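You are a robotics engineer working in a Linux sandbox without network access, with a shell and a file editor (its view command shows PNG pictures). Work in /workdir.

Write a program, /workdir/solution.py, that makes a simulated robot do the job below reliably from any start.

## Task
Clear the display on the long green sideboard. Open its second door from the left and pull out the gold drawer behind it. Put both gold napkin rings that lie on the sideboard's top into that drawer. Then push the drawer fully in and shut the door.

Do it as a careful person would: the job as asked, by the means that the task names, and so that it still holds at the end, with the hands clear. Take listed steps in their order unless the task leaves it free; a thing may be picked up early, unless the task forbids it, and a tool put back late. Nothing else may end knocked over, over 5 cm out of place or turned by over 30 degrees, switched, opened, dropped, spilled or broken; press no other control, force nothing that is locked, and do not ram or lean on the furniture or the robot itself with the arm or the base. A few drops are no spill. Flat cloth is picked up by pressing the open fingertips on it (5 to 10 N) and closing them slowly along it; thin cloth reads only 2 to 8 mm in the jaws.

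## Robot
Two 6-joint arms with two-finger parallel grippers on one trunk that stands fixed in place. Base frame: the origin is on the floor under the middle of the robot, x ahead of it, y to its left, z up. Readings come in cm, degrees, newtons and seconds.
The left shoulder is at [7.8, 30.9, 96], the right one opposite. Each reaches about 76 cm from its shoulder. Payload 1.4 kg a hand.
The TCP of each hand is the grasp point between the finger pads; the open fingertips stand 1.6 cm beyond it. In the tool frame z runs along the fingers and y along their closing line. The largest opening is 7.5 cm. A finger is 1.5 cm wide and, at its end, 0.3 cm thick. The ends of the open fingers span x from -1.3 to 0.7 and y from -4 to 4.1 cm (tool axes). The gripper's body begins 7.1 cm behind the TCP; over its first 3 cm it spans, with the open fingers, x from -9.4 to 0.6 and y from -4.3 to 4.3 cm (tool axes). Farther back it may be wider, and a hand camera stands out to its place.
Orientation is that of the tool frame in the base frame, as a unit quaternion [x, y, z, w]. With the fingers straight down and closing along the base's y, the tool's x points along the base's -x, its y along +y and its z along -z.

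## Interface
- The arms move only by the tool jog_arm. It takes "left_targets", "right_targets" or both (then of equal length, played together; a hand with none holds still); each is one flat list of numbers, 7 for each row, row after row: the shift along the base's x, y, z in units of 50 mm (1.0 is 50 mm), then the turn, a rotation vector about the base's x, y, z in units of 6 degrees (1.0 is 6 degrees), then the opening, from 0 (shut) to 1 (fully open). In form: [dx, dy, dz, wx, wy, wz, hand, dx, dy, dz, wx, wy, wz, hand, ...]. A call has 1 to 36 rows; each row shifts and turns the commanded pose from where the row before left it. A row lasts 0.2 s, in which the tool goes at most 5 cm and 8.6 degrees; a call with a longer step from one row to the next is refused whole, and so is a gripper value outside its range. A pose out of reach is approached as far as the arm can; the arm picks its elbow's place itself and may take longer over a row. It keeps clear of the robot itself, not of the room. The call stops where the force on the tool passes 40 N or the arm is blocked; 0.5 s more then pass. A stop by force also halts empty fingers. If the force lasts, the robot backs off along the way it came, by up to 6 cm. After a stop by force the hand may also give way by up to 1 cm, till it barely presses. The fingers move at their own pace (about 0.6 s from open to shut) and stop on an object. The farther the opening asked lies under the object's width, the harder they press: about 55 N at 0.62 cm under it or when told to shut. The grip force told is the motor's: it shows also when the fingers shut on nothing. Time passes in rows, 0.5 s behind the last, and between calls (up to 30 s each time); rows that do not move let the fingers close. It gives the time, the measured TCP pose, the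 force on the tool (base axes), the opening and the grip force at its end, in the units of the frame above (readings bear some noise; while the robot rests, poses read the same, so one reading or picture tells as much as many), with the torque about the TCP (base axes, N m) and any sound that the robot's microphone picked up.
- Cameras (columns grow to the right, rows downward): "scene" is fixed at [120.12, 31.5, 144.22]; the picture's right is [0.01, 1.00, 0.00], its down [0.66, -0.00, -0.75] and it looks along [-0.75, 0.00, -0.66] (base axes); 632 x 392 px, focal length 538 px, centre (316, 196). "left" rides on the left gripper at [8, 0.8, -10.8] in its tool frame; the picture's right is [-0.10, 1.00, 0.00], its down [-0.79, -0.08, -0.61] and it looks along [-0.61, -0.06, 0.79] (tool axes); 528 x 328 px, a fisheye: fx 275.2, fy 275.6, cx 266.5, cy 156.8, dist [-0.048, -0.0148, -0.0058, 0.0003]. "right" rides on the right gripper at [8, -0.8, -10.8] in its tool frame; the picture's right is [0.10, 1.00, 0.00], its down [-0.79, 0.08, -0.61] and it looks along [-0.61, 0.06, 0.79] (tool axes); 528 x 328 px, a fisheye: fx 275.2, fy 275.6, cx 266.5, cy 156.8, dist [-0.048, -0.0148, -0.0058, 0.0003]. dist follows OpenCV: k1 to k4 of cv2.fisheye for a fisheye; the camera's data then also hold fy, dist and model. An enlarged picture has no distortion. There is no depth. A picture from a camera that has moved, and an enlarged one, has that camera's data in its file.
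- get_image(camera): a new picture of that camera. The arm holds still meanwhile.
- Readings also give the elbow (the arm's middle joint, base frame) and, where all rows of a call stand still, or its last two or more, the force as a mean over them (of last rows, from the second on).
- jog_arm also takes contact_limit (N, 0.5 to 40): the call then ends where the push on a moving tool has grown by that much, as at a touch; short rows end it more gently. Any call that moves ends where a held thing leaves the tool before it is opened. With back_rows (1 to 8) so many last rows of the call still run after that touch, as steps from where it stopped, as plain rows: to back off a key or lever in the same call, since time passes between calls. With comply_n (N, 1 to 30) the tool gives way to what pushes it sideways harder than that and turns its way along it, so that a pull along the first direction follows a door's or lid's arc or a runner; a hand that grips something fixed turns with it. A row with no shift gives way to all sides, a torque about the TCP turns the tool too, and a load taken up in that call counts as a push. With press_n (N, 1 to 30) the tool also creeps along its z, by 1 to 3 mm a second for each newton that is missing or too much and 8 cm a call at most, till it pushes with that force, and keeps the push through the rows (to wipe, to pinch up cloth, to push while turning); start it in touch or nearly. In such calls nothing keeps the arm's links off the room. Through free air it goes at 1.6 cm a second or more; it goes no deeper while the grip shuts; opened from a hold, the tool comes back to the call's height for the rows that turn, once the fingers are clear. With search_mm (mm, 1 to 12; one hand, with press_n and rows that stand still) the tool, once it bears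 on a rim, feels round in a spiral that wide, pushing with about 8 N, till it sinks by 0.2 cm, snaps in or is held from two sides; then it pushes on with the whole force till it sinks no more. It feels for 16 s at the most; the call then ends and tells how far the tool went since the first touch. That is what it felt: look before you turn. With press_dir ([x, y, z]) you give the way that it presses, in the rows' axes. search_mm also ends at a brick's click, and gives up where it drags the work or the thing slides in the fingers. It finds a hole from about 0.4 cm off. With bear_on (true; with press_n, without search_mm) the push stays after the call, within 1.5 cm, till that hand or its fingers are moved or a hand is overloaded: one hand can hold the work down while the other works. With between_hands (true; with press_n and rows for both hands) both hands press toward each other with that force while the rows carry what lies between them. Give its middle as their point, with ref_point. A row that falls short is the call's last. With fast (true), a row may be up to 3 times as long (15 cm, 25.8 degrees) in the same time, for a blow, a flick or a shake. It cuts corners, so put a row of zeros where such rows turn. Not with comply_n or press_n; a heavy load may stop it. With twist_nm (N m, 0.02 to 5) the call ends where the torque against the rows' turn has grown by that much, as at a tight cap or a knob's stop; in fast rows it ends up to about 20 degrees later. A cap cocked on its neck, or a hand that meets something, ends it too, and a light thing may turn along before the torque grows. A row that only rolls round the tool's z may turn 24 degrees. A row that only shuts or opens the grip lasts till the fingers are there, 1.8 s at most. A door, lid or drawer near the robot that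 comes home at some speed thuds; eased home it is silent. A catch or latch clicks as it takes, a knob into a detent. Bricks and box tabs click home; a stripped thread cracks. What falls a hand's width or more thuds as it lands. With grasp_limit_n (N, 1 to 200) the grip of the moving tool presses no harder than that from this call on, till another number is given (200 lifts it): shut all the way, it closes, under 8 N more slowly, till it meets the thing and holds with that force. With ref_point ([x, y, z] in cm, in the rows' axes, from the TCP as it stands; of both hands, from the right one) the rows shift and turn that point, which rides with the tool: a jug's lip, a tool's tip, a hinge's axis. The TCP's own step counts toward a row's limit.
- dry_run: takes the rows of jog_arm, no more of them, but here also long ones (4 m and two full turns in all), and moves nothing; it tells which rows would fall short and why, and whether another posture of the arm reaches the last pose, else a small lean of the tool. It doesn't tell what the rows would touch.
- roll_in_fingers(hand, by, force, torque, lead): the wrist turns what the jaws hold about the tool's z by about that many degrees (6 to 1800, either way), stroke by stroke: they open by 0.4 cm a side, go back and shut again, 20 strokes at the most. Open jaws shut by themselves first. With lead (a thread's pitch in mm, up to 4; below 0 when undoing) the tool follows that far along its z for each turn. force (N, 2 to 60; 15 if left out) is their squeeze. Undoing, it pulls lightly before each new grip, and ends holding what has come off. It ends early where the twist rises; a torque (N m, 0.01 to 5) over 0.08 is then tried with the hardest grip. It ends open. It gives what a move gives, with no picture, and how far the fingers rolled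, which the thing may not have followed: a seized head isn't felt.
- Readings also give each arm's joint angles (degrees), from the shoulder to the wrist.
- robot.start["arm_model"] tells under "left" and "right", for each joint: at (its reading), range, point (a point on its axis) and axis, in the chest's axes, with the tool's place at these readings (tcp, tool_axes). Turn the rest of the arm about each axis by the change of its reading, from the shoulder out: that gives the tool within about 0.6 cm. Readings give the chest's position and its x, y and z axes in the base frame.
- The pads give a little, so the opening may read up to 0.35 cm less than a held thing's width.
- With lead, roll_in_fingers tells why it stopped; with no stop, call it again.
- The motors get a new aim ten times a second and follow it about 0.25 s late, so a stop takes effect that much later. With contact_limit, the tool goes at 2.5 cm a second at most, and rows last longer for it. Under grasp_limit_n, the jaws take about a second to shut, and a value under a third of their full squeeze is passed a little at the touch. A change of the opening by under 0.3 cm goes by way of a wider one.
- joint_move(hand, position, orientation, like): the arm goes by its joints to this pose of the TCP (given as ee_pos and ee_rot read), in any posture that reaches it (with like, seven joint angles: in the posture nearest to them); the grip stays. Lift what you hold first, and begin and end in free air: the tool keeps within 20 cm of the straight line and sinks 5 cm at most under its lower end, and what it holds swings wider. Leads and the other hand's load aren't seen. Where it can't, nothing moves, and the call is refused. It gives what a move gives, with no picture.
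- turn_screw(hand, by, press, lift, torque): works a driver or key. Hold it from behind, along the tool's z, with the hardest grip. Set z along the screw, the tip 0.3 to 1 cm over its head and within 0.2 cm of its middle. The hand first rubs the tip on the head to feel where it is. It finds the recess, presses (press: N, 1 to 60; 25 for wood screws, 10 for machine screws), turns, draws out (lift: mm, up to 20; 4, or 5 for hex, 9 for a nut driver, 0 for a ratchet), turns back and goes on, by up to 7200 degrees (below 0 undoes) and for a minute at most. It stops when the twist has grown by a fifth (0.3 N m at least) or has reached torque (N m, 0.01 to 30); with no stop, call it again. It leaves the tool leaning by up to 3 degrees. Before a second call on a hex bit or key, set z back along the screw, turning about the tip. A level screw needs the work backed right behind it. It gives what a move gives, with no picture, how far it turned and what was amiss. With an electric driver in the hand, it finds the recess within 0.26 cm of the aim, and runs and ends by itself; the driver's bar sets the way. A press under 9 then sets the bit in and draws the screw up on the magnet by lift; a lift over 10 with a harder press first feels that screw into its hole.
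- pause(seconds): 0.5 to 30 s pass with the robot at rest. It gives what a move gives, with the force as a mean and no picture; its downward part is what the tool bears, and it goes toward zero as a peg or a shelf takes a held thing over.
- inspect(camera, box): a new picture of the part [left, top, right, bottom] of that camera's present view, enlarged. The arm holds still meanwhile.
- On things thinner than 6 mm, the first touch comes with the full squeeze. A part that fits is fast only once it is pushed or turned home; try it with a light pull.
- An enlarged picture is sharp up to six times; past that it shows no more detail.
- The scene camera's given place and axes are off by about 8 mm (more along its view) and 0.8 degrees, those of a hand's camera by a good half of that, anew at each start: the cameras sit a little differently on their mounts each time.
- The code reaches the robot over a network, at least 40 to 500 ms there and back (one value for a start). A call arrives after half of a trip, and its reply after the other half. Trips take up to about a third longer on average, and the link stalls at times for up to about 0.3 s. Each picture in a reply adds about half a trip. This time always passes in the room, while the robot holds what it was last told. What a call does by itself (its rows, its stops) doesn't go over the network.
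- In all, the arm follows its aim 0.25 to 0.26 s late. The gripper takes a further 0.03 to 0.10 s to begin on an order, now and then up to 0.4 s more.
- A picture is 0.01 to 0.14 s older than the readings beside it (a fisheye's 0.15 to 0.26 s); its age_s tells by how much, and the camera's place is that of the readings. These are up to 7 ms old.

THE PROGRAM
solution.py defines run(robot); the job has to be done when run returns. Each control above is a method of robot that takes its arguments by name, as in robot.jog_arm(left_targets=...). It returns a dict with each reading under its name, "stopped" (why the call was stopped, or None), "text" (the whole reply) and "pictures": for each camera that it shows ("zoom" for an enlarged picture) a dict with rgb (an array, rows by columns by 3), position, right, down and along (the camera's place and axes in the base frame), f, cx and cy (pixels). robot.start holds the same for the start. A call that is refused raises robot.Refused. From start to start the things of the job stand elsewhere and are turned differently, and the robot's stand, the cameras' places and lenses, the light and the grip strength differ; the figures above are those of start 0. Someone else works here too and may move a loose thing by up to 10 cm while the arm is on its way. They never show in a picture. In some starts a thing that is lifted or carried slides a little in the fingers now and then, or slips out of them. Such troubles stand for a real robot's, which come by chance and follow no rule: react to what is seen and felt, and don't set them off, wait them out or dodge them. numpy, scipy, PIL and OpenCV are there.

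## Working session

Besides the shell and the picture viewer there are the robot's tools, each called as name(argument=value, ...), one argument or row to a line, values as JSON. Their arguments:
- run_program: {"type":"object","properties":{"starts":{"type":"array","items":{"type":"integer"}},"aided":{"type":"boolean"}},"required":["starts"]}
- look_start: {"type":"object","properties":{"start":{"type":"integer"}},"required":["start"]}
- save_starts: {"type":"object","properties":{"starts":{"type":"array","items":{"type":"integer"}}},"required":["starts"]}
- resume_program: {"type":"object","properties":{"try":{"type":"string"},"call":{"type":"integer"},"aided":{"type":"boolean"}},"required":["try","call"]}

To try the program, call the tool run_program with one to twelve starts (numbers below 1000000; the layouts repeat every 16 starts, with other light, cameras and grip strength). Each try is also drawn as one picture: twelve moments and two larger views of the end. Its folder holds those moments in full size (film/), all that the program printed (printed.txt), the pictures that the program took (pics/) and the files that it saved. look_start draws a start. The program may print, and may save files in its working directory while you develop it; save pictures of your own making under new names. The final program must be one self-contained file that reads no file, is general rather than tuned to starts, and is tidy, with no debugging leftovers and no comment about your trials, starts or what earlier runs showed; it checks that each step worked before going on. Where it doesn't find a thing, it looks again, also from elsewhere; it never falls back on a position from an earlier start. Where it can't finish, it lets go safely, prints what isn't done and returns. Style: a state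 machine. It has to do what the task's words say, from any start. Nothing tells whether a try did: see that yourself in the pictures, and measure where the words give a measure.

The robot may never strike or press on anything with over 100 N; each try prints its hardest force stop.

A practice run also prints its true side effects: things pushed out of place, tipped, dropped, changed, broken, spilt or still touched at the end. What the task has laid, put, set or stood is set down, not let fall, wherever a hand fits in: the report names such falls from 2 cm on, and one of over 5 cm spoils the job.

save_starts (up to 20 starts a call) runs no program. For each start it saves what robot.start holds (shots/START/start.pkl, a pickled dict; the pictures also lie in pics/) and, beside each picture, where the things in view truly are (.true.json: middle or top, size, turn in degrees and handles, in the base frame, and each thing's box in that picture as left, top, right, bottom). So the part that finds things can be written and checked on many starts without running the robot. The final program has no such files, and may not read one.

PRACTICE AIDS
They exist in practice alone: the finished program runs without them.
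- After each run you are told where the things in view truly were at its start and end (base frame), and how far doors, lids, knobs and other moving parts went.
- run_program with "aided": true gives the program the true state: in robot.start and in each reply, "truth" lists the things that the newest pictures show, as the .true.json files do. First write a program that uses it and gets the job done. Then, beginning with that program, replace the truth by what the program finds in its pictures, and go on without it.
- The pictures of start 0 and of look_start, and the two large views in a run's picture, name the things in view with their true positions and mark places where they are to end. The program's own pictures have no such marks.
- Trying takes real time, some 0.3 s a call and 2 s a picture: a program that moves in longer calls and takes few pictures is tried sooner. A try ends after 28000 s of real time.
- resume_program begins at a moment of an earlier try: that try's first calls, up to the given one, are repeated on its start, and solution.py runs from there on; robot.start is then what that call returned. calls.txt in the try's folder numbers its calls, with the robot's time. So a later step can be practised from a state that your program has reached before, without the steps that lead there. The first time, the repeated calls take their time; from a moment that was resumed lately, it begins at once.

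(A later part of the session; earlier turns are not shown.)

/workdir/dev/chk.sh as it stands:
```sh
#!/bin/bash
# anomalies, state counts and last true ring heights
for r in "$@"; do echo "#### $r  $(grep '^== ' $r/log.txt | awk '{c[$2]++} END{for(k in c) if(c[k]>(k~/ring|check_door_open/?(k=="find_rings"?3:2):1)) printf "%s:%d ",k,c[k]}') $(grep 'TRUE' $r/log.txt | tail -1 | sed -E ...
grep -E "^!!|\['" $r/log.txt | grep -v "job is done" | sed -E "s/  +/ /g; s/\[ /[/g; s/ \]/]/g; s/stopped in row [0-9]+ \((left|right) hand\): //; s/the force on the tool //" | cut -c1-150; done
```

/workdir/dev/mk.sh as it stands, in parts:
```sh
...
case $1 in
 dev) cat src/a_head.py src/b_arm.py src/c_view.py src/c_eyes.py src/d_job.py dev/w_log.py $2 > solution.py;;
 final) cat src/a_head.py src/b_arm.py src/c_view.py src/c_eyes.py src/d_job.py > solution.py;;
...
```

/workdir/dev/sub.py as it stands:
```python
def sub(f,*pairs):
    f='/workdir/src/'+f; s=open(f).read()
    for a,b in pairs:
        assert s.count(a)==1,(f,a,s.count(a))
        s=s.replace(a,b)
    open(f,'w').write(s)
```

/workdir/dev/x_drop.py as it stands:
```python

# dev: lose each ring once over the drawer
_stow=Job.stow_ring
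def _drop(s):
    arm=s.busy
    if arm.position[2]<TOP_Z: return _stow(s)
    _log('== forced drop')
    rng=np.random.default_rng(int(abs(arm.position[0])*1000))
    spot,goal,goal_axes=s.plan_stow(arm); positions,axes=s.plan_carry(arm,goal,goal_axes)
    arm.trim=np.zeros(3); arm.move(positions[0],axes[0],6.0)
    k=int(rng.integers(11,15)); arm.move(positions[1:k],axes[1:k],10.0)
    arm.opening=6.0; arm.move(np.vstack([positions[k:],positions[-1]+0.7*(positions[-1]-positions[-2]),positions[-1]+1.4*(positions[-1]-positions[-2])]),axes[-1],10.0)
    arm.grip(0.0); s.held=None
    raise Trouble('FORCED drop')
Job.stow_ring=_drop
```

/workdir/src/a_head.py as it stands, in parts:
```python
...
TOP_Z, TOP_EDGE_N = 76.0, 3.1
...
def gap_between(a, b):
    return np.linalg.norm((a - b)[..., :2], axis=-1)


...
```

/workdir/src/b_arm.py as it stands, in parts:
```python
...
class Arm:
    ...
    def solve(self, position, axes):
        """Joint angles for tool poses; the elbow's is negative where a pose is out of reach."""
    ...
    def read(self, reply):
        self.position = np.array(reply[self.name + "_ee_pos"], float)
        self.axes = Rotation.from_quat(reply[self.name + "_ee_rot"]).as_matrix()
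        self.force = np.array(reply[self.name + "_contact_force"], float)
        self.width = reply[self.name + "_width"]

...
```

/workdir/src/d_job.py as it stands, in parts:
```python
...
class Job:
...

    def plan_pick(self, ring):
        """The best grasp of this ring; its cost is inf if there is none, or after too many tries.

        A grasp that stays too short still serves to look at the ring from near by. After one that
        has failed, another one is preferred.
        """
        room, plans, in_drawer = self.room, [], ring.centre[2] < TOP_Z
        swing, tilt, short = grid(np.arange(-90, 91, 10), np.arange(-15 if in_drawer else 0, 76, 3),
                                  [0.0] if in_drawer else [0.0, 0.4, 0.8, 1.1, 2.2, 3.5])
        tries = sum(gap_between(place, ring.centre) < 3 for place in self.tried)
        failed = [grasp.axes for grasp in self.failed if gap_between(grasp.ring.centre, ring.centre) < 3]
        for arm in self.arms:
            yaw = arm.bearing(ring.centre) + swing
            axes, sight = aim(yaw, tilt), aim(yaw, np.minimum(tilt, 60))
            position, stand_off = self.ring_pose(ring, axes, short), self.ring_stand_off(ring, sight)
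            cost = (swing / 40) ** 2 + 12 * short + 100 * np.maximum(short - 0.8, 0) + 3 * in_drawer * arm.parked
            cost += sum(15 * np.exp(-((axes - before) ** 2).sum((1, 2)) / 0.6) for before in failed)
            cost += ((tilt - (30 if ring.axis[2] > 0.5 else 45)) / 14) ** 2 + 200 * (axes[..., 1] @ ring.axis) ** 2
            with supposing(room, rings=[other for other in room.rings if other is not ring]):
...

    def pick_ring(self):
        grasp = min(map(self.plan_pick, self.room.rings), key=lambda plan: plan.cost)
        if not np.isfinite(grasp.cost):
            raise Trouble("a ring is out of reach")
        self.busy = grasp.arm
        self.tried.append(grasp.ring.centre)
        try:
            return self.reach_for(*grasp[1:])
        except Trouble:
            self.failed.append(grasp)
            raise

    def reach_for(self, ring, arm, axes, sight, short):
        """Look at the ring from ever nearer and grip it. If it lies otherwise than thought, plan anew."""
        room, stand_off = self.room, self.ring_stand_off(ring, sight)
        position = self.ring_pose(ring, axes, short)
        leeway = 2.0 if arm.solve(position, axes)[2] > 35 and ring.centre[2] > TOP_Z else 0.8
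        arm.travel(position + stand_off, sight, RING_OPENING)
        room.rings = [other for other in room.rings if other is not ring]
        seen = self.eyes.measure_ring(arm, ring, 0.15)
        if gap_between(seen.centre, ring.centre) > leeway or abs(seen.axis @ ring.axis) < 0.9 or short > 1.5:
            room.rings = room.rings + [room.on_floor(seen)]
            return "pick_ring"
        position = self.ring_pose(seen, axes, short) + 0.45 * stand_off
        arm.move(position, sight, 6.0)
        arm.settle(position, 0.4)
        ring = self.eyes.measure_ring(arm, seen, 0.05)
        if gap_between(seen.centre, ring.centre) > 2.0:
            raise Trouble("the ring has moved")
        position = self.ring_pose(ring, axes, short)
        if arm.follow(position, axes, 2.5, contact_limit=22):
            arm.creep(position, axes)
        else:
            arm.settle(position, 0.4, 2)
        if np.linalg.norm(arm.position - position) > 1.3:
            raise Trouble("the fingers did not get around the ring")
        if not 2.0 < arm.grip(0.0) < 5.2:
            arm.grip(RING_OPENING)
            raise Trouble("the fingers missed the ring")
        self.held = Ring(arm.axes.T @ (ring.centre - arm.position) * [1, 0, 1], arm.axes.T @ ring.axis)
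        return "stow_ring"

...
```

```bash
cd /workdir && dev/chk.sh runs/047_*; grep -H LAID runs/047_*/log.txt | cut -c1-100; sed -n '/== stow_ring/,/== push_drawer/p' runs/047_start26/log.txt | grep -v "   end" | sed -E 's/ orn .*TRUE/ TRUE/; s/  +/ /g' | cut -c1-190
```

```text
#### runs/047_start16    [[19.3, -5.1, 65.2], [27.4, -4.9, 65.2]]
#### runs/047_start17  pick_ring:4 find_rings:4 stow_ring:3 check_ring:3   [[24.7, -5.2, 65.2], [ 18.2, -11.3, 65.2]]
 #135 245s l n=6 [31.1 6.2 65.8] lag [0. 0. 0.] F [1. -1. -0.] w 0.0 t85 e37 ['heard: thud', 'changed ']
 #136 248s l n=16 [31.2 6.2 65.7] lag [0. 0. 0.] F [2. 1. -1.] w 0.0 t85 e36 ['changed']
 #151 292s l n=19 [6.3 -5.5 72.1] lag [-0.3 -0.3 -0.4] F [3. 3. -2.] w 0.0 t14 e90 ['heard: click']
#### runs/047_start18  pick_ring:6 pull_door_ajar:2 find_rings:4 stow_ring:3 check_ring:3   [[16.6, -5.7, 65.2], [26. , -8.1, 65.2]]
 #155 340s r n=30 [26.7 4.1 64.6] lag [0. 0. 0.] F [1. 3. -3.] w 0.0 t81 e45 ['heard: thud', 'change']
 #156 343s r n=16 [26.7 4.5 64.5] lag [0. 0. 0.] F [2. 4. -3.] w 0.0 t81 e43 ['changed']
 #157 345s r n=18 [26.8 4.8 64.2] lag [0. 0. 0.] F [-0. 3. -2.] w 0.0 t81 e40 ['changed']
 #158 348s r n=23 [26.9 4.9 64.3] lag [0. 0. 0.] F [1. 5. -3.] w 0.0 t81 e40 ['changed']
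 #174 400s r n=14 [6.3 -4.3 72.2] lag [0.1 -0. 0.6] F [0. -4. 4.] w 0.0 t61 e84 ['heard: click']
#### runs/047_start19  pick_ring:4 pull_door_ajar:2 find_rings:4 stow_ring:3 check_ring:3   [[16.4, -9.7, 65.2], [ 23.9, -10.1, 65.2]]
 #137 263s r n=8 [31.3 4.8 66.] lag [0. 0. 0.] F [-1. 0. 0.] w 0.0 t74 e54 ['heard: thud', 'changed']
 #138 265s r n=14 [31.4 4.8 65.8] lag [0. 0. 0.] F [1. 1. -0.] w 0.0 t74 e53 ['changed']
 #139 267s r n=20 [31.4 4.8 65.8] lag [0. 0. 0.] F [2. 4. -2.] w 0.0 t74 e53 ['changed']
 #154 313s r n=18 [6.1 -4.3 72.5] lag [-0.1 0. 0.4] F [1. -6. 4.] w 0.0 t46 e91 ['heard: click']
#### runs/047_start25  pick_ring:4 pull_door_ajar:2 find_rings:4 stow_ring:3 check_ring:3   [[ 17. , -12.5, 65.2], [20.7, -5.5, 65.2]]
 #157 354s l n=21 [5.6 -1.3 73.1] lag [-0.1 -0. 0.5] F [-2. -2. 2.] w 0.0 t5 e103 ['heard: click']
#### runs/047_start26  pick_ring:11 find_rings:5   [[21.5, -5.9, 66.1], [16.4, -6.4, 65.2]]
 #52 99s r n=3 [20.8 6.1 64.5] lag [0. 0. 0.] F [0. 0. -1.] w 2.9 t81 e18 ['changed']
 #86 151s l n=30 [16.2 -4.9 81.1] lag [0. 0. 0.] F [-1. 0. 1.] w 0.0 t19 e18 ['heard: thud', 'the held thing left the tool;']
!! stow_ring: the left arm was stopped (the held thing left the tool; the commanded pose is now the measured one)
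!! pick_ring: the ring is not seen where it lay
!! pick_ring: a ring is out of reach
!! a ring has fallen into the drawer and cannot be picked up again
 #157 280s r n=6 [30.2 6. 65.2] lag [0. 0. 0.] F [1. -4. 2.] w 0.0 t71 e42 ['changed']
 #158 281s r n=23 [30.1 6. 65.2] lag [0. 0. 0.] F [-0. 0. -0.] w 0.0 t72 e42 ['changed']
 #172 322s r n=24 [17. -2.8 72.2] lag [-0.1 0.1 0.6] F [0. -3. 3.] w 0.0 t72 e70 ['heard: click']
!! Not done: set both rings down in the drawer
#### runs/047_start27  pick_ring:5 find_rings:4 stow_ring:3 check_ring:3   [[ 22.6, -11.2, 65.2], [17.1, -4.3, 65.2]]
#### runs/047_start29  pick_ring:6 find_rings:4 stow_ring:3 check_ring:3   [[22.8, -5.3, 65.2], [ 16.2, -11.4, 65.2]]
 #163 327s r n=21 [6.1 -3.8 72.3] lag [0.1 0.1 0.4] F [2. -10. 4.] w 0.0 t60 e45 ['heard: click']
runs/047_start17/log.txt:== LAID on side 20.4 7.5 120.0 -32.71987294515567
runs/047_start18/log.txt:== LAID on side 22.5 6.0 120.0 -26.503968798313082
runs/047_start19/log.txt:== LAID on side 22.5 12.0 105.0 -23.227425137808652
runs/047_start25/log.txt:== LAID on side 26.699999999999996 6.0 120.0 -33.35346043508248
runs/047_start26/log.txt:== LAID on side 16.2 9.0 120.0 -11.256154990915277
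runs/047_start27/log.txt:== LAID on side 24.599999999999998 7.5 120.0 -23.4952105553146
runs/047_start29/log.txt:== LAID on side 14.1 6.0 105.0 -23.73922877465153
== stow_ring #84
== LAID on side 16.2 9.0 120.0 -11.256154990915277
 #85 146s l n=4 [17.1 7.4 80.6] lag [-0.2 -0.2 -1.5] F [ 4. 9. -3.] w 4.56 t66 e38 
 #86 151s l n=30 [16.2 -4.9 81.1] lag [0. 0. 0.] F [-1. 0. 1.] w 0.0 t19 e18 ['heard: thud', 'stopped in row 20 (left hand): the held thing left the tool;']
!! stow_ring: the left arm was stopped (stopped in row 20 (left hand): the held thing left the tool; the commanded pose is now the measured one)
== find_rings #86
 -- survey #88 [[], [(([22.1, -5.5, 67.8]), 'SIDE -240')]] TRUE [([21.4, -5.9, 66.1]), ([-7.5, 14.9, 77.2])]
== pick_ring #88
 #89 158s l n=15 [-8.6 8.5 82.5] lag [ 0.1 -0.3 -1.2] F [-0. 2. -2.] w 6.8 t58 e51 
 -- ring #91 [-7.6 14.3 78.1] [0. 0. 1.] TRUE [([21.4, -5.9, 66.1]), ([-7.5, 14.9, 77.2])]
 #92 160s l n=3 [-8.4 11.2 81.9] lag [-0.1 0. 0.6] F [ 0. -12. 2.] w 6.8 t61 e39 
 #93 161s l n=1 [-8.4 11.2 81.5] lag [-0.1 0.1 0.6] F [ 0. -11. 2.] w 6.8 t60 e38 
 -- ring #95 [-7.5 14.1 77.9] [0. 0. 1.] TRUE [([21.4, -5.9, 66.1]), ([-7.5, 14.9, 77.2])]
 #96 165s l n=8 [-7.8 13.4 78.8] lag [-0.2 0.1 0.8] F [ 1. -11. 2.] w 6.8 t63 e27 
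 #97 166s l n=3 [-7.7 13.4 78.8] lag [-0.2 0.2 0.8] F [-1. -8. 2.] w 4.35 t64 e28 
== stow_ring #97
 #98 168s l n=5 [-7.9 11.9 81.2] lag [-0.1 -0.5 -1.6] F [ 0. 10. -2.] w 4.35 t62 e36 
 #99 174s l n=25 [15.9 -9.1 68.6] lag [-0.2 -0.4 0. ] F [-3. -6. 4.] w 4.33 t53 e83 
 #100 176s l n=6 [16.4 -8.2 67.1] lag [0.3 0.5 1.3] F [-1. -2. 4.] w 4.33 t55 e80 
 #101 177s l n=3 [16.3 -8.3 66.8] lag [0.2 0.4 0.9] F [-1. -2. 2.] w 5.93 t55 e80 
 #102 179s l n=8 [15.9 -8.6 77.2] lag [-0.2 0. -0.5] F [ 3. 5. -4.] w 5.93 t54 e86 
== check_ring #102
 #103 181s l n=6 [ 13. -14.3 80.5] lag [-0.1 -0.3 -0.5] F [-2. -4. -2.] w 7.5 t19 e61 
 -- survey #105 [[], [(([17. , -6.4, 65.4]), 'flat'), (([21.6, -6.4, 67.4]), 'SIDE -240')]] TRUE [([21.5, -5.9, 66.1]), ([16.4, -6.4, 65.2])]
== find_rings #105
 -- survey #107 [[], [(([21.6, -6.3, 67.3]), 'SIDE -240'), (([17.1, -6.4, 65.3]), 'flat')]] TRUE [([21.5, -5.9, 66.1]), ([16.4, -6.4, 65.2])]
== pick_ring #107
 #108 188s l n=12 [-13.6 -38.8 96.9] lag [ 0. 0.3 -0. ] F [ 1. 1. -1.] w 7.5 t2 e102 
 #109 193s r n=20 [25. -8. 75.5] lag [0.2 0.2 0.3] F [-3. 5. 1.] w 6.8 t33 e55 
 -- ring #111 [22.6 -6.2 65.8] [0.9 0.5 0. ] TRUE [([21.5, -5.9, 66.1]), ([16.4, -6.4, 65.2])]
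== pick_ring #111
 #112 196s r n=2 [25.4 -8.2 75.3] lag [ 0.3 0.3 -0.1] F [-0. 2. 0.] w 6.8 t30 e55 
 -- ring #114 [23.1 -7.1 66.6] [0.9 0.4 0. ] TRUE [([21.5, -5.9, 66.1]), ([16.4, -6.4, 65.2])]
== pick_ring #114
 #115 199s r n=2 [25.3 -9.3 75. ] lag [ 0.3 0.3 -0.6] F [-0. 2. -2.] w 6.8 t27 e55 
 -- ring #117 [22.8 -7. 66.2] [0. 0. 1.] TRUE [([21.5, -5.9, 66.1]), ([16.4, -6.4, 65.2])]
== pick_ring #117
 #118 202s r n=7 [26.6 -7.4 75.5] lag [-0. 0.4 0.4] F [ 2. -9. 3.] w 6.8 t36 e48 
 -- measure_ring #120 raised 
!! pick_ring: the ring is not seen where it lay
== find_rings #120
 -- survey #122 [[], [(([17.6, -6.6, 64.8]), 'flat')]] TRUE [([21.5, -5.9, 66.1]), ([16.4, -6.4, 65.2])]
 -- survey #124 [[], [(([16.3, -7.1, 65.2]), 'flat')]] TRUE [([21.5, -5.9, 66.1]), ([16.4, -6.4, 65.2])]
 #125 212s r n=21 [ 65.6 -46.5 96.7] lag [ 0.2 0.4 -0.2] F [3. 2. 2.] w 6.8 t2 e102 
 -- survey #127 [[], [(([16.3, -7.1, 65.2]), 'flat')]] TRUE [([21.5, -5.9, 66.1]), ([16.4, -6.4, 65.2])]
 #128 217s l n=14 [ 18.6 -13.8 80.9] lag [-0.2 -0.2 0.5] F [ -8. -10. 0.] w 7.5 t20 e46 
 -- survey #130 [[], [(([17.4, -7.1, 65.6]), 'flat'), (([22.5, -5.8, 66. ]), 'SIDE -135')]] TRUE [([21.5, -5.9, 66.1]), ([16.4, -6.4, 65.2])]
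== pick_ring #130
 #131 221s l n=6 [19.6 -8.1 76. ] lag [0.2 0.2 0.9] F [1. 1. 2.] w 6.8 t36 e54 
 -- ring #133 [21.7 -6.4 67. ] [0.9 0.5 0. ] TRUE [([21.5, -5.9, 66.1]), ([16.4, -6.4, 65.2])]
== pick_ring #133
 #134 226s l n=16 [-13.5 -38.9 96.9] lag [0.1 0.2 0. ] F [-1. 5. 2.] w 6.8 t3 e102 
 #135 231s r n=20 [25.2 -8.3 75.4] lag [0.4 0.1 0.1] F [ 1. -3. 2.] w 6.8 t33 e56 
 -- ring #137 [22.6 -6.3 65.8] [0.8 0.6 0. ] TRUE [([21.5, -5.9, 66.1]), ([16.4, -6.4, 65.2])]
== pick_ring #137
 #138 234s r n=2 [25.4 -8.3 75.3] lag [ 0.3 0.2 -0.1] F [ 1. -1. -1.] w 6.8 t30 e56 
 -- ring #140 [23.2 -7.1 66.6] [0.9 0.4 0. ] TRUE [([21.5, -5.9, 66.1]), ([16.4, -6.4, 65.2])]
== pick_ring #140
!! pick_ring: a ring is out of reach
 #141 240s r n=20 [ 65.7 -46.5 96.6] lag [ 0.3 0.5 -0.3] F [2. 3. 2.] w 6.8 t2 e102 
== find_rings #141
 -- survey #143 [[], [(([16.3, -7.1, 65.2]), 'flat')]] TRUE [([21.5, -5.9, 66.1]), ([16.4, -6.4, 65.2])]
 -- survey #145 [[], [(([16.3, -7. , 65.2]), 'flat')]] TRUE [([21.5, -5.9, 66.1]), ([16.4, -6.4, 65.2])]
 #146 247s l n=14 [ 18.7 -13.8 80.8] lag [-0.2 -0.1 0.4] F [-2. -3. -0.] w 7.5 t20 e45 
 -- survey #148 [[], [(([17.4, -7.1, 65.6]), 'flat'), (([22.4, -5.9, 66.2]), 'SIDE -135')]] TRUE [([21.5, -5.9, 66.1]), ([16.4, -6.4, 65.2])]
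!! a ring has fallen into the drawer and cannot be picked up again
== push_drawer #148
```

```bash
cd /workdir && for r in runs/0{2[0-9],3[0-9],4[0-9]}_*; do s=${r#*start}; n=$(grep -c "held thing left\|ring slipped" $r/printed.txt 2>/dev/null); [ "${n:-0}" -gt 0 ] && echo "$r layout $((s%16)) slips $n  $(grep -o 'row [0-9]*' $r/printed.txt | tr '\n' ' ')"; done; echo; for r in runs/0{2[0-9],3[0-9],4[0-9]}_*; do s=${r#*start}; echo $((s%16)); done | sort -n | uniq -c | awk '{printf "L%s:%s ",$2,$1}'; echo; for r in runs/*/log.txt; do grep -H -B5 "held thing left the tool;'" $r | grep -E " w [0-9]" | sed -E 's/  +/ /g; s/\[.heard.*|\[.stopped.*/ <<<SLIP/' | cut -c6-140; done | tail -60
```

```text
runs/029_start2013 layout 13 slips 1  row 9 
runs/031_start119081 layout 9 slips 1  row 8 
runs/031_start20000 layout 0 slips 1  row 4 
runs/032_start174126 layout 14 slips 1  row 9 
runs/032_start640012 layout 12 slips 1  row 4 
runs/032_start751021 layout 13 slips 2  row 9 row 10 
runs/034_start296010 layout 10 slips 1  row 1 
runs/036_start26 layout 10 slips 1  row 5 
runs/041_start301428 layout 4 slips 1  row 3 
runs/042_start480006 layout 6 slips 1  row 2 
runs/043_start729963 layout 11 slips 1  row 2 
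runs/044_start950144 layout 0 slips 1  row 9 
runs/044_start960922 layout 10 slips 1  row 11 
runs/047_start26 layout 10 slips 1  row 20 

L0:10 L1:7 L2:12 L3:8 L4:6 L5:5 L6:7 L7:8 L8:8 L9:18 L10:28 L11:9 L12:7 L13:16 L14:8 L15:9 
047_start26/log.txt- #84 145s l n=3 [17.7 8.5 78.1] lag [-0.1 0.3 0.4] F [-2. -4. 1.] w 4.56 t67 e30 
047_start26/log.txt- #85 146s l n=4 [17.1 7.4 80.6] lag [-0.2 -0.2 -1.5] F [ 4. 9. -3.] w 4.56 t66 e38 
047_start26/log.txt: #86 151s l n=30 [16.2 -4.9 81.1] lag [0. 0. 0.] F [-1. 0. 1.] w 0.0 t19 e18  <<<SLIP
```

```bash
cd /workdir && python3 - <<'E'
exec(open('dev/sub.py').read())
sub('d_job.py',
('''    def plan_pick(self, ring):
''','''    def tries_at(self, ring):
        return sum(gap_between(place, ring.centre) < 3 for place in self.tried)

    def plan_pick(self, ring):
'''),
('''        tries = sum(gap_between(place, ring.centre) < 3 for place in self.tried)
''','''        tries = self.tries_at(ring)
'''),
('''    def pick_ring(self):
        grasp = min(map(self.plan_pick, self.room.rings), key=lambda plan: plan.cost)
''','''    def pick_ring(self):
        """A ring that has fallen into the drawer comes first, while there is still room around it."""
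        grasp = min(map(self.plan_pick, self.room.rings),
                    key=lambda plan: plan.cost + 100 * (plan.ring.centre[2] > TOP_Z))
'''),
('''        leeway = 2.0 if arm.solve(position, axes)[2] > 35 and ring.centre[2] > TOP_Z else 0.8
''','''        roomy = arm.solve(position, axes)[2] > 35 and ring.centre[2] > TOP_Z
        leeway = 2.0 if roomy else min(0.4 + 0.4 * self.tries_at(ring), 2.0)
'''))
E
dev/mk.sh dev dev/x_drop.py && echo ok
```

```text
ok
```

run_program(
  starts=[42,32,33,34,35,41,43,45],
  aided=true,
)

```text
start 42: the program ran to its end; ended at 361 s after 167 calls; force stops 0; side effects: napkin ring tipped; napkin ring was dropped, not set down; napkin ring was dropped, not set down; napkin ring was let fall 13 cm into its place; napkin ring was let fall 12 cm into its place; picture: runs/048_start42/film.png
truly, at the start (base frame, cm): second sideboard door middle [66.7, -2.3, 48.4], turned to 0.0 degrees (shut 0.0, open 100.0); napkin ring middle [73.6, 2.0, 77.2], turned 128.0 degrees; napkin ring middle [78.8, 27.2, 77.2], turned -45.0 degrees
truly, at the end (base frame, cm): second sideboard door middle [66.6, -2.3, 48.4], turned to 0.0 degrees (shut 0.0, open 100.0)
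truly, parts that move: second sideboard door turns from 0 (shut) to 100 (open) degrees: 0 at the start, 0 to 90.1 on the way, 0 at the end; first sideboard door turns from 0 (shut) to 108 (open) degrees: 0 at the start, 0 to 0 on the way, 0 at the end; napkin drawer slides from 0 (shut) to 280 (open) mm: 0 at the start, 0 to 0 on the way, 0 at the end; coaster drawer slides from 0 (shut) to 280 (open) mm: 0 at the start, 0 to 226.5 on the way, -0 at the end; left lamp price tag turns from -2 (shut) to 150 (open) degrees: -0 at the start, -0 to -0 on the way, -0 at the end; third sideboard door turns from 0 (shut) to 100 (open) degrees: 0 at the start, 0 to 0 on the way, 0 at the end
stow_ring: FORCED drop
stow_ring: FORCED drop
a ring has fallen into the drawer and cannot be picked up again
Not done: set both rings down in the drawer

start 32: the program ran to its end; ended at 343 s after 195 calls; force stops 0; side effects: napkin ring was dropped, not set down; napkin ring was let fall 15 cm into its place; picture: runs/048_start32/film.png
truly, at the start (base frame, cm): second sideboard door middle [57.3, 61.7, 48.4], turned to 0.0 degrees (shut 0.0, open 100.0); napkin ring middle [34.4, 69.8, 77.2], turned -10.0 degrees; napkin ring middle [27.8, 76.1, 77.2], turned 69.0 degrees; left marble lamp middle [9.8, 86.2, 114.3], turned 0.0 degrees; small marble obelisk middle [19.3, 82.0, 80.5], turned 0.0 degrees
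truly, at the end (base frame, cm): second sideboard door middle [57.3, 61.6, 48.4], turned to 0.0 degrees (shut 0.0, open 100.0)
truly, parts that move: second sideboard door turns from 0 (shut) to 100 (open) degrees: 0 at the start, 0 to 83.4 on the way, 0 at the end; first sideboard door turns from 0 (shut) to 108 (open) degrees: 0 at the start, 0 to 0 on the way, 0 at the end; coaster drawer slides from 0 (shut) to 280 (open) mm: 0 at the start, 0 to 209.6 on the way, -0 at the end; napkin drawer slides from 0 (shut) to 280 (open) mm: 0 at the start, 0 to 0 on the way, 0 at the end; left lamp price tag turns from -2 (shut) to 150 (open) degrees: -0 at the start, -0 to -0 on the way, -0 at the end
stow_ring: FORCED drop
stow_ring: FORCED drop
The job is done.

start 33: the program ran to its end; ended at 317 s after 169 calls; force stops 0; side effects: napkin ring was dropped, not set down; napkin ring was let fall 14 cm into its place; picture: runs/048_start33/film.png
truly, at the start (base frame, cm): second sideboard door middle [62.9, 31.3, 48.4], turned to 0.0 degrees (shut 0.0, open 100.0); napkin ring middle [67.1, 40.8, 77.2], turned -19.0 degrees; napkin ring middle [55.8, 57.9, 77.2], turned -105.0 degrees; small marble obelisk middle [51.9, 71.1, 80.5], turned -45.0 degrees; left lamp price tag middle [50.7, 78.3, 111.6], turned to -0.0 degrees (shut -2.0, open 150.0); left marble lamp middle [46.7, 82.3, 114.3], turned -45.0 degrees
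truly, at the end (base frame, cm): second sideboard door middle [62.9, 31.3, 48.4], turned to 0.0 degrees (shut 0.0, open 100.0)
truly, parts that move: second sideboard door turns from 0 (shut) to 100 (open) degrees: 0 at the start, 0 to 88.9 on the way, 0 at the end; left lamp price tag turns from -2 (shut) to 150 (open) degrees: -0 at the start, -0 to -0 on the way, -0 at the end; first sideboard door turns from 0 (shut) to 108 (open) degrees: 0 at the start, 0 to 0 on the way, 0 at the end; coaster drawer slides from 0 (shut) to 280 (open) mm: 0 at the start, 0 to 240.3 on the way, -0 at the end; napkin drawer slides from 0 (shut) to 280 (open) mm: 0 at the start, 0 to 0 on the way, 0 at the end
stow_ring: FORCED drop
stow_ring: FORCED drop
The job is done.

start 34: the program ran to its end; ended at 326 s after 158 calls; force stops 0; side effects: napkin ring tipped; napkin ring was dropped, not set down; napkin ring was dropped, not set down; napkin ring was let fall 14 cm into its place; napkin ring was let fall 15 cm into its place; picture: runs/048_start34/film.png
truly, at the start (base frame, cm): second sideboard door middle [55.8, 10.1, 48.4], turned to 0.0 degrees (shut 0.0, open 100.0); napkin ring middle [55.2, 29.1, 77.2], turned 59.0 degrees; napkin ring middle [37.4, 38.0, 77.2], turned -140.0 degrees; small marble obelisk middle [51.8, 42.9, 80.5], turned -45.0 degrees; left lamp price tag middle [43.7, 57.0, 111.6], turned to -0.0 degrees (shut -2.0, open 150.0); left marble lamp middle [39.6, 61.1, 114.3], turned -45.0 degrees
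truly, at the end (base frame, cm): second sideboard door middle [55.8, 10.1, 48.4], turned to 0.0 degrees (shut 0.0, open 100.0); left marble lamp middle [39.6, 61.1, 114.3], turned -45.0 degrees; left lamp price tag middle [43.7, 57.0, 111.6], turned to -0.0 degrees (shut -2.0, open 150.0); small marble obelisk middle [51.8, 42.9, 80.5], turned -45.0 degrees
truly, parts that move: second sideboard door turns from 0 (shut) to 100 (open) degrees: 0 at the start, 0 to 85.5 on the way, 0 at the end; left lamp price tag turns from -2 (shut) to 150 (open) degrees: -0 at the start, -0 to -0 on the way, -0 at the end; first sideboard door turns from 0 (shut) to 108 (open) degrees: 0 at the start, 0 to 0 on the way, 0 at the end; coaster drawer slides from 0 (shut) to 280 (open) mm: 0 at the start, 0 to 249.3 on the way, -0 at the end; napkin drawer slides from 0 (shut) to 280 (open) mm: 0 at the start, 0 to 0 on the way, 0 at the end
stow_ring: FORCED drop
stow_ring: FORCED drop
a ring has fallen into the drawer and cannot be picked up again
Not done: set both rings down in the drawer

start 35: the program ran to its end; ended at 385 s after 204 calls; force stops 1, the hardest at 41 N; side effects: napkin ring was dropped, not set down; napkin ring was dropped, not set down; napkin ring was let fall 14 cm into its place; napkin ring was let fall 15 cm into its place; picture: runs/048_start35/film.png
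truly, at the start (base frame, cm): second sideboard door middle [55.8, 3.1, 48.4], turned to 0.0 degrees (shut 0.0, open 100.0); napkin ring middle [60.4, 14.4, 77.2], turned -127.0 degrees; napkin ring middle [50.3, 17.2, 77.2], turned -36.0 degrees; small marble obelisk middle [58.8, 36.1, 80.5], turned -45.0 degrees; left marble lamp middle [39.6, 54.0, 114.3], turned -45.0 degrees; left lamp price tag middle [43.7, 50.0, 111.6], turned to -0.0 degrees (shut -2.0, open 150.0)
truly, at the end (base frame, cm): second sideboard door middle [55.8, 3.1, 48.4], turned to 0.0 degrees (shut 0.0, open 100.0); left marble lamp middle [39.6, 54.0, 114.3], turned -45.0 degrees; left lamp price tag middle [43.7, 50.0, 111.6], turned to -0.0 degrees (shut -2.0, open 150.0); small marble obelisk middle [58.8, 36.1, 80.5], turned -45.0 degrees
truly, parts that move: second sideboard door turns from 0 (shut) to 100 (open) degrees: 0 at the start, 0 to 89.9 on the way, 0 at the end; left lamp price tag turns from -2 (shut) to 150 (open) degrees: -0 at the start, -0 to -0 on the way, -0 at the end; first sideboard door turns from 0 (shut) to 108 (open) degrees: 0 at the start, 0 to 0 on the way, 0 at the end; coaster drawer slides from 0 (shut) to 280 (open) mm: 0 at the start, 0 to 241.4 on the way, -0 at the end; napkin drawer slides from 0 (shut) to 280 (open) mm: 0 at the start, 0 to 0 on the way, 0 at the end; left marble lamp knob turns from 0 (shut) to 90 (open) degrees: 90 at the start, 90 to 90 on the way, 90 at the end
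stow_ring: FORCED drop
stow_ring: FORCED drop
pick_ring: the fingers did not get around the ring
pick_ring: the right arm was stopped (fell short)
pick_ring: the fingers did not get around the ring
a ring has fallen into the drawer and cannot be picked up again
Not done: set both rings down in the drawer

start 41: the program ran to its end; ended at 304 s after 167 calls; force stops 0; side effects: napkin ring was dropped, not set down; napkin ring was let fall 15 cm into its place; picture: runs/048_start41/film.png
truly, at the start (base frame, cm): second sideboard door middle [52.3, 46.7, 48.4], turned to 0.0 degrees (shut 0.0, open 100.0); napkin ring middle [35.1, 61.0, 77.2], turned 141.0 degrees; napkin ring middle [26.6, 64.3, 77.2], turned 42.0 degrees; left lamp price tag middle [10.5, 71.2, 111.6], turned to -0.0 degrees (shut -2.0, open 150.0); small marble obelisk middle [17.2, 67.0, 80.5], turned 0.0 degrees; left marble lamp middle [4.8, 71.2, 114.3], turned 0.0 degrees
truly, at the end (base frame, cm): second sideboard door middle [52.3, 46.6, 48.4], turned to 0.0 degrees (shut 0.0, open 100.0); small marble obelisk middle [17.2, 67.0, 80.5], turned 0.0 degrees; left marble lamp middle [4.8, 71.2, 114.3], turned 0.0 degrees; left lamp price tag middle [10.5, 71.2, 111.6], turned to -0.0 degrees (shut -2.0, open 150.0)
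truly, parts that move: second sideboard door turns from 0 (shut) to 100 (open) degrees: 0 at the start, 0 to 87.6 on the way, 0 at the end; left lamp price tag turns from -2 (shut) to 150 (open) degrees: -0 at the start, -0 to -0 on the way, -0 at the end; first sideboard door turns from 0 (shut) to 108 (open) degrees: 0 at the start, 0 to 0 on the way, 0 at the end; coaster drawer slides from 0 (shut) to 280 (open) mm: 0 at the start, 0 to 236.4 on the way, 0.7 at the end; napkin drawer slides from 0 (shut) to 280 (open) mm: 0 at the start, 0 to 0 on the way, 0 at the end
stow_ring: FORCED drop
stow_ring: FORCED drop
a ring has fallen into the drawer and cannot be picked up again
Not done: set both rings down in the drawer

start 43: the program ran to its end; ended at 347 s after 187 calls; force stops 1, the hardest at 40 N; side effects: napkin ring was dropped, not set down; napkin ring was dropped, not set down; napkin ring was let fall 14 cm into its place; napkin ring was let fall 14 cm into its place; picture: runs/048_start43/film.png
truly, at the start (base frame, cm): second sideboard door middle [59.4, 27.8, 48.4], turned to 0.0 degrees (shut 0.0, open 100.0); napkin ring middle [72.3, 27.9, 77.2], turned 138.0 degrees; napkin ring middle [61.0, 41.9, 77.2], turned 31.0 degrees; small marble obelisk middle [62.1, 53.9, 80.5], turned -45.0 degrees
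truly, at the end (base frame, cm): second sideboard door middle [59.4, 27.8, 48.4], turned to 0.0 degrees (shut 0.0, open 100.0)
truly, parts that move: second sideboard door turns from 0 (shut) to 100 (open) degrees: 0 at the start, 0 to 89.9 on the way, 0 at the end; first sideboard door turns from 0 (shut) to 108 (open) degrees: 0 at the start, 0 to 0 on the way, 0 at the end; coaster drawer slides from 0 (shut) to 280 (open) mm: 0 at the start, 0 to 234.6 on the way, -0 at the end; left lamp price tag turns from -2 (shut) to 150 (open) degrees: -0 at the start, -0 to -0 on the way, -0 at the end; napkin drawer slides from 0 (shut) to 280 (open) mm: 0 at the start, 0 to 0 on the way, 0 at the end
stow_ring: FORCED drop
stow_ring: FORCED drop
stow_ring: the left arm was stopped (stopped in row 4 (left hand): the held thing left the tool; the commanded pose is now the measured one)
pick_ring: the fingers did not get around the ring
pick_ring: the ring is not seen where it lay
pick_ring: the fingers missed the ring
a ring has fallen into the drawer and cannot be picked up again
Not done: set both rings down in the drawer

start 45: the program ran to its end; ended at 297 s after 151 calls; force stops 0; side effects: napkin ring tipped; napkin ring was dropped, not set down; napkin ring was dropped, not set down; napkin ring was let fall 12 cm into its place; napkin ring was let fall 14 cm into its place; picture: runs/048_start45/film.png
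truly, at the start (base frame, cm): second sideboard door middle [62.9, 17.2, 48.4], turned to 0.0 degrees (shut 0.0, open 100.0); napkin ring middle [71.3, 26.0, 77.2], turned 42.0 degrees; napkin ring middle [70.6, 16.8, 77.2], turned -65.0 degrees
truly, at the end (base frame, cm): second sideboard door middle [62.9, 17.2, 48.4], turned to 0.0 degrees (shut 0.0, open 100.0); left marble lamp middle [46.6, 68.2, 114.3], turned -45.0 degrees; left lamp price tag middle [50.7, 64.1, 111.6], turned to -0.0 degrees (shut -2.0, open 150.0)
truly, parts that move: second sideboard door turns from 0 (shut) to 100 (open) degrees: 0 at the start, 0 to 90.5 on the way, 0 at the end; left lamp price tag turns from -2 (shut) to 150 (open) degrees: -0 at the start, -0 to -0 on the way, -0 at the end; first sideboard door turns from 0 (shut) to 108 (open) degrees: 0 at the start, 0 to 0 on the way, 0 at the end; coaster drawer slides from 0 (shut) to 280 (open) mm: 0 at the start, 0 to 237.3 on the way, -0 at the end; napkin drawer slides from 0 (shut) to 280 (open) mm: 0 at the start, 0 to 0 on the way, 0 at the end
stow_ring: FORCED drop
stow_ring: FORCED drop
a ring has fallen into the drawer and cannot be picked up again
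Not done: set both rings down in the drawer
```

```bash
cd /workdir && for s in 42 34 35 41 43 45 32 33; do echo "#### $s"; sed -n '/== forced drop/,/== push_drawer/p' runs/048_start$s/log.txt | grep -E "^== (stow|forced)|^!!|-- (survey|ring)" | sed -E 's/ orn .*TRUE/ T/; s/[][()]//g; s/  +/ /g; s/, ,/,/g' | awk '{k=$0; sub(/.* T /,"",k); if($0~/^ -- /&&k==p&&n++>0)next; if(k!=p)n=0; p=k; print}' | cut -c1-130; done | head -150
```

```text
#### 42
== forced drop
!! stow_ring: FORCED drop
 -- survey #91 -6.8, 14. , 76.3, 'flat', T 17.3, -8.8, 65.2, -7.8, 14.8, 77.2
 -- ring #94 -7.7 14.1 78.1 0. 0. 1. T 17.3, -8.8, 65.2, -7.8, 14.8, 77.2
== forced drop
!! stow_ring: FORCED drop
 -- survey #110 , 18. , -9.6, 65.2, 'flat' T 17.3, -8.8, 65.2, 3.6, 8.7, 65.2
 -- ring #113 18. -9.2 65.7 0. 0. 1. T 17.3, -8.8, 65.2, 3.6, 8.7, 65.2
== stow_ring #120
 -- survey #128 , 19.3, -8.4, 65.6, 'flat' T 18.4, -8.1, 65.2, 3.6, 8.7, 65.2
 -- survey #130 , 19.3, -8.6, 65.8, 'flat' T 18.4, -8.1, 65.2, 3.6, 8.7, 65.2
!! a ring has fallen into the drawer and cannot be picked up again
#### 34
== forced drop
!! stow_ring: FORCED drop
 -- survey #93 , T 13.9, 2.7, 66.1, -8.6, 8.7, 77.2
 -- ring #96 -8.4 8.3 77.1 0. 0. 1. T 13.9, 2.7, 66.1, -8.6, 8.7, 77.2
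== forced drop
!! stow_ring: FORCED drop
 -- survey #108 , 15.7, -5. , 65.2, 'flat', 11.4, 3.6, 65.2, 'flat' T 13.9, 2.7, 66.1, 17.1, -5.1, 65.2
 -- ring #111 16.9 -5.6 64.9 0. 0. 1. T 13.9, 2.7, 66.1, 17.1, -5.1, 65.2
== stow_ring #119
 -- survey #127 , 18.2, -7.7, 64.8, 'flat', 13.3, 1.6, 66.3, 'SIDE -202' T 13.9, 2.7, 66.1, 18.4, -7. , 65.2
 -- survey #129 , 18.2, -7.7, 64.9, 'flat', 13.3, 1.4, 66.6, 'SIDE -202' T 13.9, 2.7, 66.1, 18.4, -7. , 65.2
!! a ring has fallen into the drawer and cannot be picked up again
#### 35
== forced drop
!! stow_ring: FORCED drop
 -- survey #84 , T 17.5, 13.6, 77.2, 13.3, -5. , 65.2
 -- ring #87 16.8 13.6 76.1 0. 0. 1. T 17.5, 13.6, 77.2, 13.3, -5. , 65.2
== forced drop
!! stow_ring: FORCED drop
 -- survey #101 , 13.5, -4.9, 65.2, 'flat', 19.2, -1.1, 65.2, 'flat' T 18.9, -1.4, 65.2, 13.3, -5. , 65.2
 -- ring #104 11.8 -4.7 64.6 0. 0. 1. T 18.9, -1.4, 65.2, 13.3, -5. , 65.2
== stow_ring #112
 -- survey #120 , 17.2, -1.9, 64.9, 'flat', 15.5, -8.7, 65.2, 'flat' T 18.9, -1.4, 65.2, 17.2, -8.4, 65.2
 -- survey #122 , 17.2, -1.9, 64.8, 'flat', 15.5, -8.7, 65.2, 'flat' T 18.9, -1.4, 65.2, 17.2, -8.4, 65.2
 -- ring #134 18.3 -0.7 64. 0. 0. 1. T 18.9, -1.2, 65.2, 17.3, -8.2, 65.2
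!! pick_ring: the fingers did not get around the ring
 -- survey #140 , 18. , -0.6, 64.1, 'flat' T 18.9, -0.6, 65.2, 17.3, -7.6, 65.2
 -- ring #144 18.7 -0.7 65.5 0. 0. 1. T 18.9, -0.6, 65.2, 17.3, -7.6, 65.2
!! pick_ring: the right arm was stopped fell short
 -- survey #157 , 19.2, -0.3, 65.2, 'flat', 17.5, -7.3, 65.2, 'flat' T 19. , -0.4, 65.2, 17.3, -7.4, 65.2
 -- ring #160 18.1 -0.3 64.7 0. 0. 1. T 19. , -0.4, 65.2, 17.3, -7.4, 65.2
!! pick_ring: the fingers did not get around the ring
 -- survey #175 , 19.1, 2.4, 65.2, 'flat', 17.5, -4.6, 65.2, 'flat' T 19. , 2.2, 65.2, 17.3, -4.8, 65.2
!! a ring has fallen into the drawer and cannot be picked up again
#### 41
== forced drop
!! stow_ring: FORCED drop
 -- survey #91 , T 14.5, -1.7, 65.2, -3.5, 20.8, 77.2
 -- ring #94 -3.9 19.5 77.1 0. 0. 1. T 14.5, -1.7, 65.2, -3.5, 20.8, 77.2
== forced drop
!! stow_ring: FORCED drop
 -- survey #111 , 14.6, -2.5, 65.2, 'flat', 7.5, 8.3, 65.2, 'flat' T 14.5, -1.7, 65.2, 7.1, 9.6, 65.2
 -- ring #114 13.9 -1.7 64.4 0. 0. 1. T 14.5, -1.7, 65.2, 7.1, 9.6, 65.2
== stow_ring #123
 -- survey #132 , 15.8, -8.3, 65.5, 'flat' T 16.9, -8.1, 65.2, 7.1, 9.6, 65.2
 -- survey #134 , 15.7, -8.3, 65.7, 'flat' T 16.9, -8.1, 65.2, 7.1, 9.6, 65.2
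!! a ring has fallen into the drawer and cannot be picked up again
#### 43
== forced drop
!! stow_ring: FORCED drop
 -- survey #81 30.9, 11.3, 75. , 'flat', T 31.2, 12. , 77.2, 17.5, -3.8, 65.2
 -- ring #84 30.8 12.1 75.8 0. 0. 1. T 31.2, 12. , 77.2, 17.5, -3.8, 65.2
== forced drop
!! stow_ring: FORCED drop
 -- survey #98 , 17.9, -4.4, 65.2, 'flat', 26.5, -2.4, 65.2, 'flat' T 25.9, -1.8, 65.2, 17.5, -3.8, 65.2
 -- ring #101 18.3 -3.6 62.9 0. 0. 1. T 25.9, -1.8, 65.2, 17.5, -3.8, 65.2
== stow_ring #116
!! stow_ring: the left arm was stopped stopped in row 4 left hand: the held thing left the tool; the commanded pose is now the mea
 -- survey #120 , 17.7, -5.4, 65.2, 'flat', 26.5, -2.4, 65.2, 'flat' T 25.9, -1.8, 65.2, 17.2, -4.8, 65.2
 -- ring #123 25.4 -2.2 63.8 0. 0. 1. T 25.9, -1.8, 65.2, 17.2, -4.8, 65.2
 -- ring #129 25.4 -1.1 63.7 0. 0. 1. T 25.9, -1.2, 65.2, 17.2, -4.3, 65.2
!! pick_ring: the fingers did not get around the ring
 -- survey #136 , 25.4, 1.5, 63.6, 'flat' T 25.9, 2. , 65.2, 17.1, -0.9, 65.2
!! pick_ring: the ring is not seen where it lay
 -- survey #142 , 17.6, -1.5, 65.2, 'flat', 26.4, 1.6, 65.2, 'flat' T 25.9, 2. , 65.2, 17.1, -0.9, 65.2
 -- ring #145 16.8 -1.4 63.8 0. 0. 1. T 25.9, 2. , 65.2, 17.1, -0.9, 65.2
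!! pick_ring: the fingers missed the ring
 -- survey #157 , 21.8, 3.4, 65.2, 'flat', 26.6, 3.4, 65.2, 'flat' T 25.9, 3.7, 65.2, 21.3, 3.8, 65.2
!! a ring has fallen into the drawer and cannot be picked up again
#### 45
== forced drop
!! stow_ring: FORCED drop
 -- survey #85 22.3, 14.6, 77.4, 'flat', T 22.1, 14.7, 77.2, 24.1, -4. , 65.2
 -- ring #88 21.8 14.7 77.2 0. 0. 1. T 22.1, 14.7, 77.2, 24.1, -4. , 65.2
== forced drop
!! stow_ring: FORCED drop
 -- survey #103 , 24.1, -3.9, 65.2, 'flat', 6. , 4. , 65.2, 'flat' T 6.2, 4.1, 65.2, 24.3, -4.1, 65.2
 -- ring #106 24.1 -4.1 65.2 0. 0. 1. T 6.2, 4.1, 65.2, 24.3, -4.1, 65.2
== stow_ring #112
 -- survey #120 , 25.2, -5.1, 64.8, 'flat' T 6.2, 4.1, 65.2, 24.3, -4.1, 65.2
 -- survey #122 , 25.2, -5.1, 64.9, 'flat' T 6.2, 4.1, 65.2, 24.3, -4.1, 65.2
!! a ring has fallen into the drawer and cannot be picked up again
#### 32
== forced drop
!! stow_ring: FORCED drop
 -- survey #86 , T 17.5, -4.4, 65.2, -7.4, 16.7, 77.2
 -- ring #89 -8. 17.1 78.2 0. 0. 1. T 17.5, -4.4, 65.2, -7.4, 16.7, 77.2
== forced drop
!! stow_ring: FORCED drop
 -- survey #102 , 17.9, -4.2, 65.2, 'flat' T 17.7, -4.4, 65.2, 12.5, -11.1, 65.2
 -- ring #105 17.5 -4.3 65.8 0. 0. 1. T 17.7, -4.4, 65.2, 12.5, -11.1, 65.2
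== stow_ring #113
 -- survey #121 , 19.4, -5.5, 65.5, 'flat' T 19.7, -5.9, 65.2, 12.5, -11. , 65.2
 -- survey #123 , 19.4, -5.5, 65.5, 'flat' T 19.7, -5.9, 65.2, 12.5, -11. , 65.2
== stow_ring #152
 -- survey #160 , 19.8, -5.4, 65. , 'flat', 16.5, -9.7, 65.4, 'flat' T 19.7, -5.9, 65.2, 16.7, -9.9, 65.2
 -- survey #162 , 19.8, -5.4, 65. , 'flat', 16.5, -9.7, 65.4, 'flat' T 19.7, -5.9, 65.2, 16.7, -9.9, 65.2
#### 33
== forced drop
!! stow_ring: FORCED drop
 -- survey #85 18.9, 12.3, 76.9, 'flat', T 18.4, 12.4, 77.2, 13.9, -1.6, 65.2
 -- ring #88 18.2 12.4 77. 0. 0. 1. T 18.4, 12.4, 77.2, 13.9, -1.6, 65.2
== forced drop
!! stow_ring: FORCED drop
 -- survey #102 , 20.3, -6.2, 65.2, 'flat', 14. , -1.7, 65.2, 'flat' T 19.7, -5.7, 65.2, 13.9, -1.6, 65.2
 -- ring #105 19.9 -5.9 64.9 0. 0. 1. T 19.7, -5.7, 65.2, 13.9, -1.6, 65.2
== stow_ring #111
 -- survey #119 , 22.5, -7. , 64.8, 'flat', 13.9, -1.9, 65.5, 'flat' T 22.6, -6.7, 65.2, 13.9, -1.6, 65.2
 -- survey #121 , 22.5, -7. , 64.8, 'flat', 13.9, -1.9, 65.5, 'flat' T 22.6, -6.7, 65.2, 13.9, -1.6, 65.2
== stow_ring #129
 -- survey #137 , 22.7, -7.1, 64.6, 'flat', 16.1, -7. , 64.6, 'flat' T 22.6, -6.7, 65.2, 16. , -6.7, 65.2
 -- survey #139 , 22.6, -7.2, 64.7, 'flat', 16.1, -7. , 64.6, 'flat' T 22.6, -6.7, 65.2, 16. , -6.7, 65.2
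```

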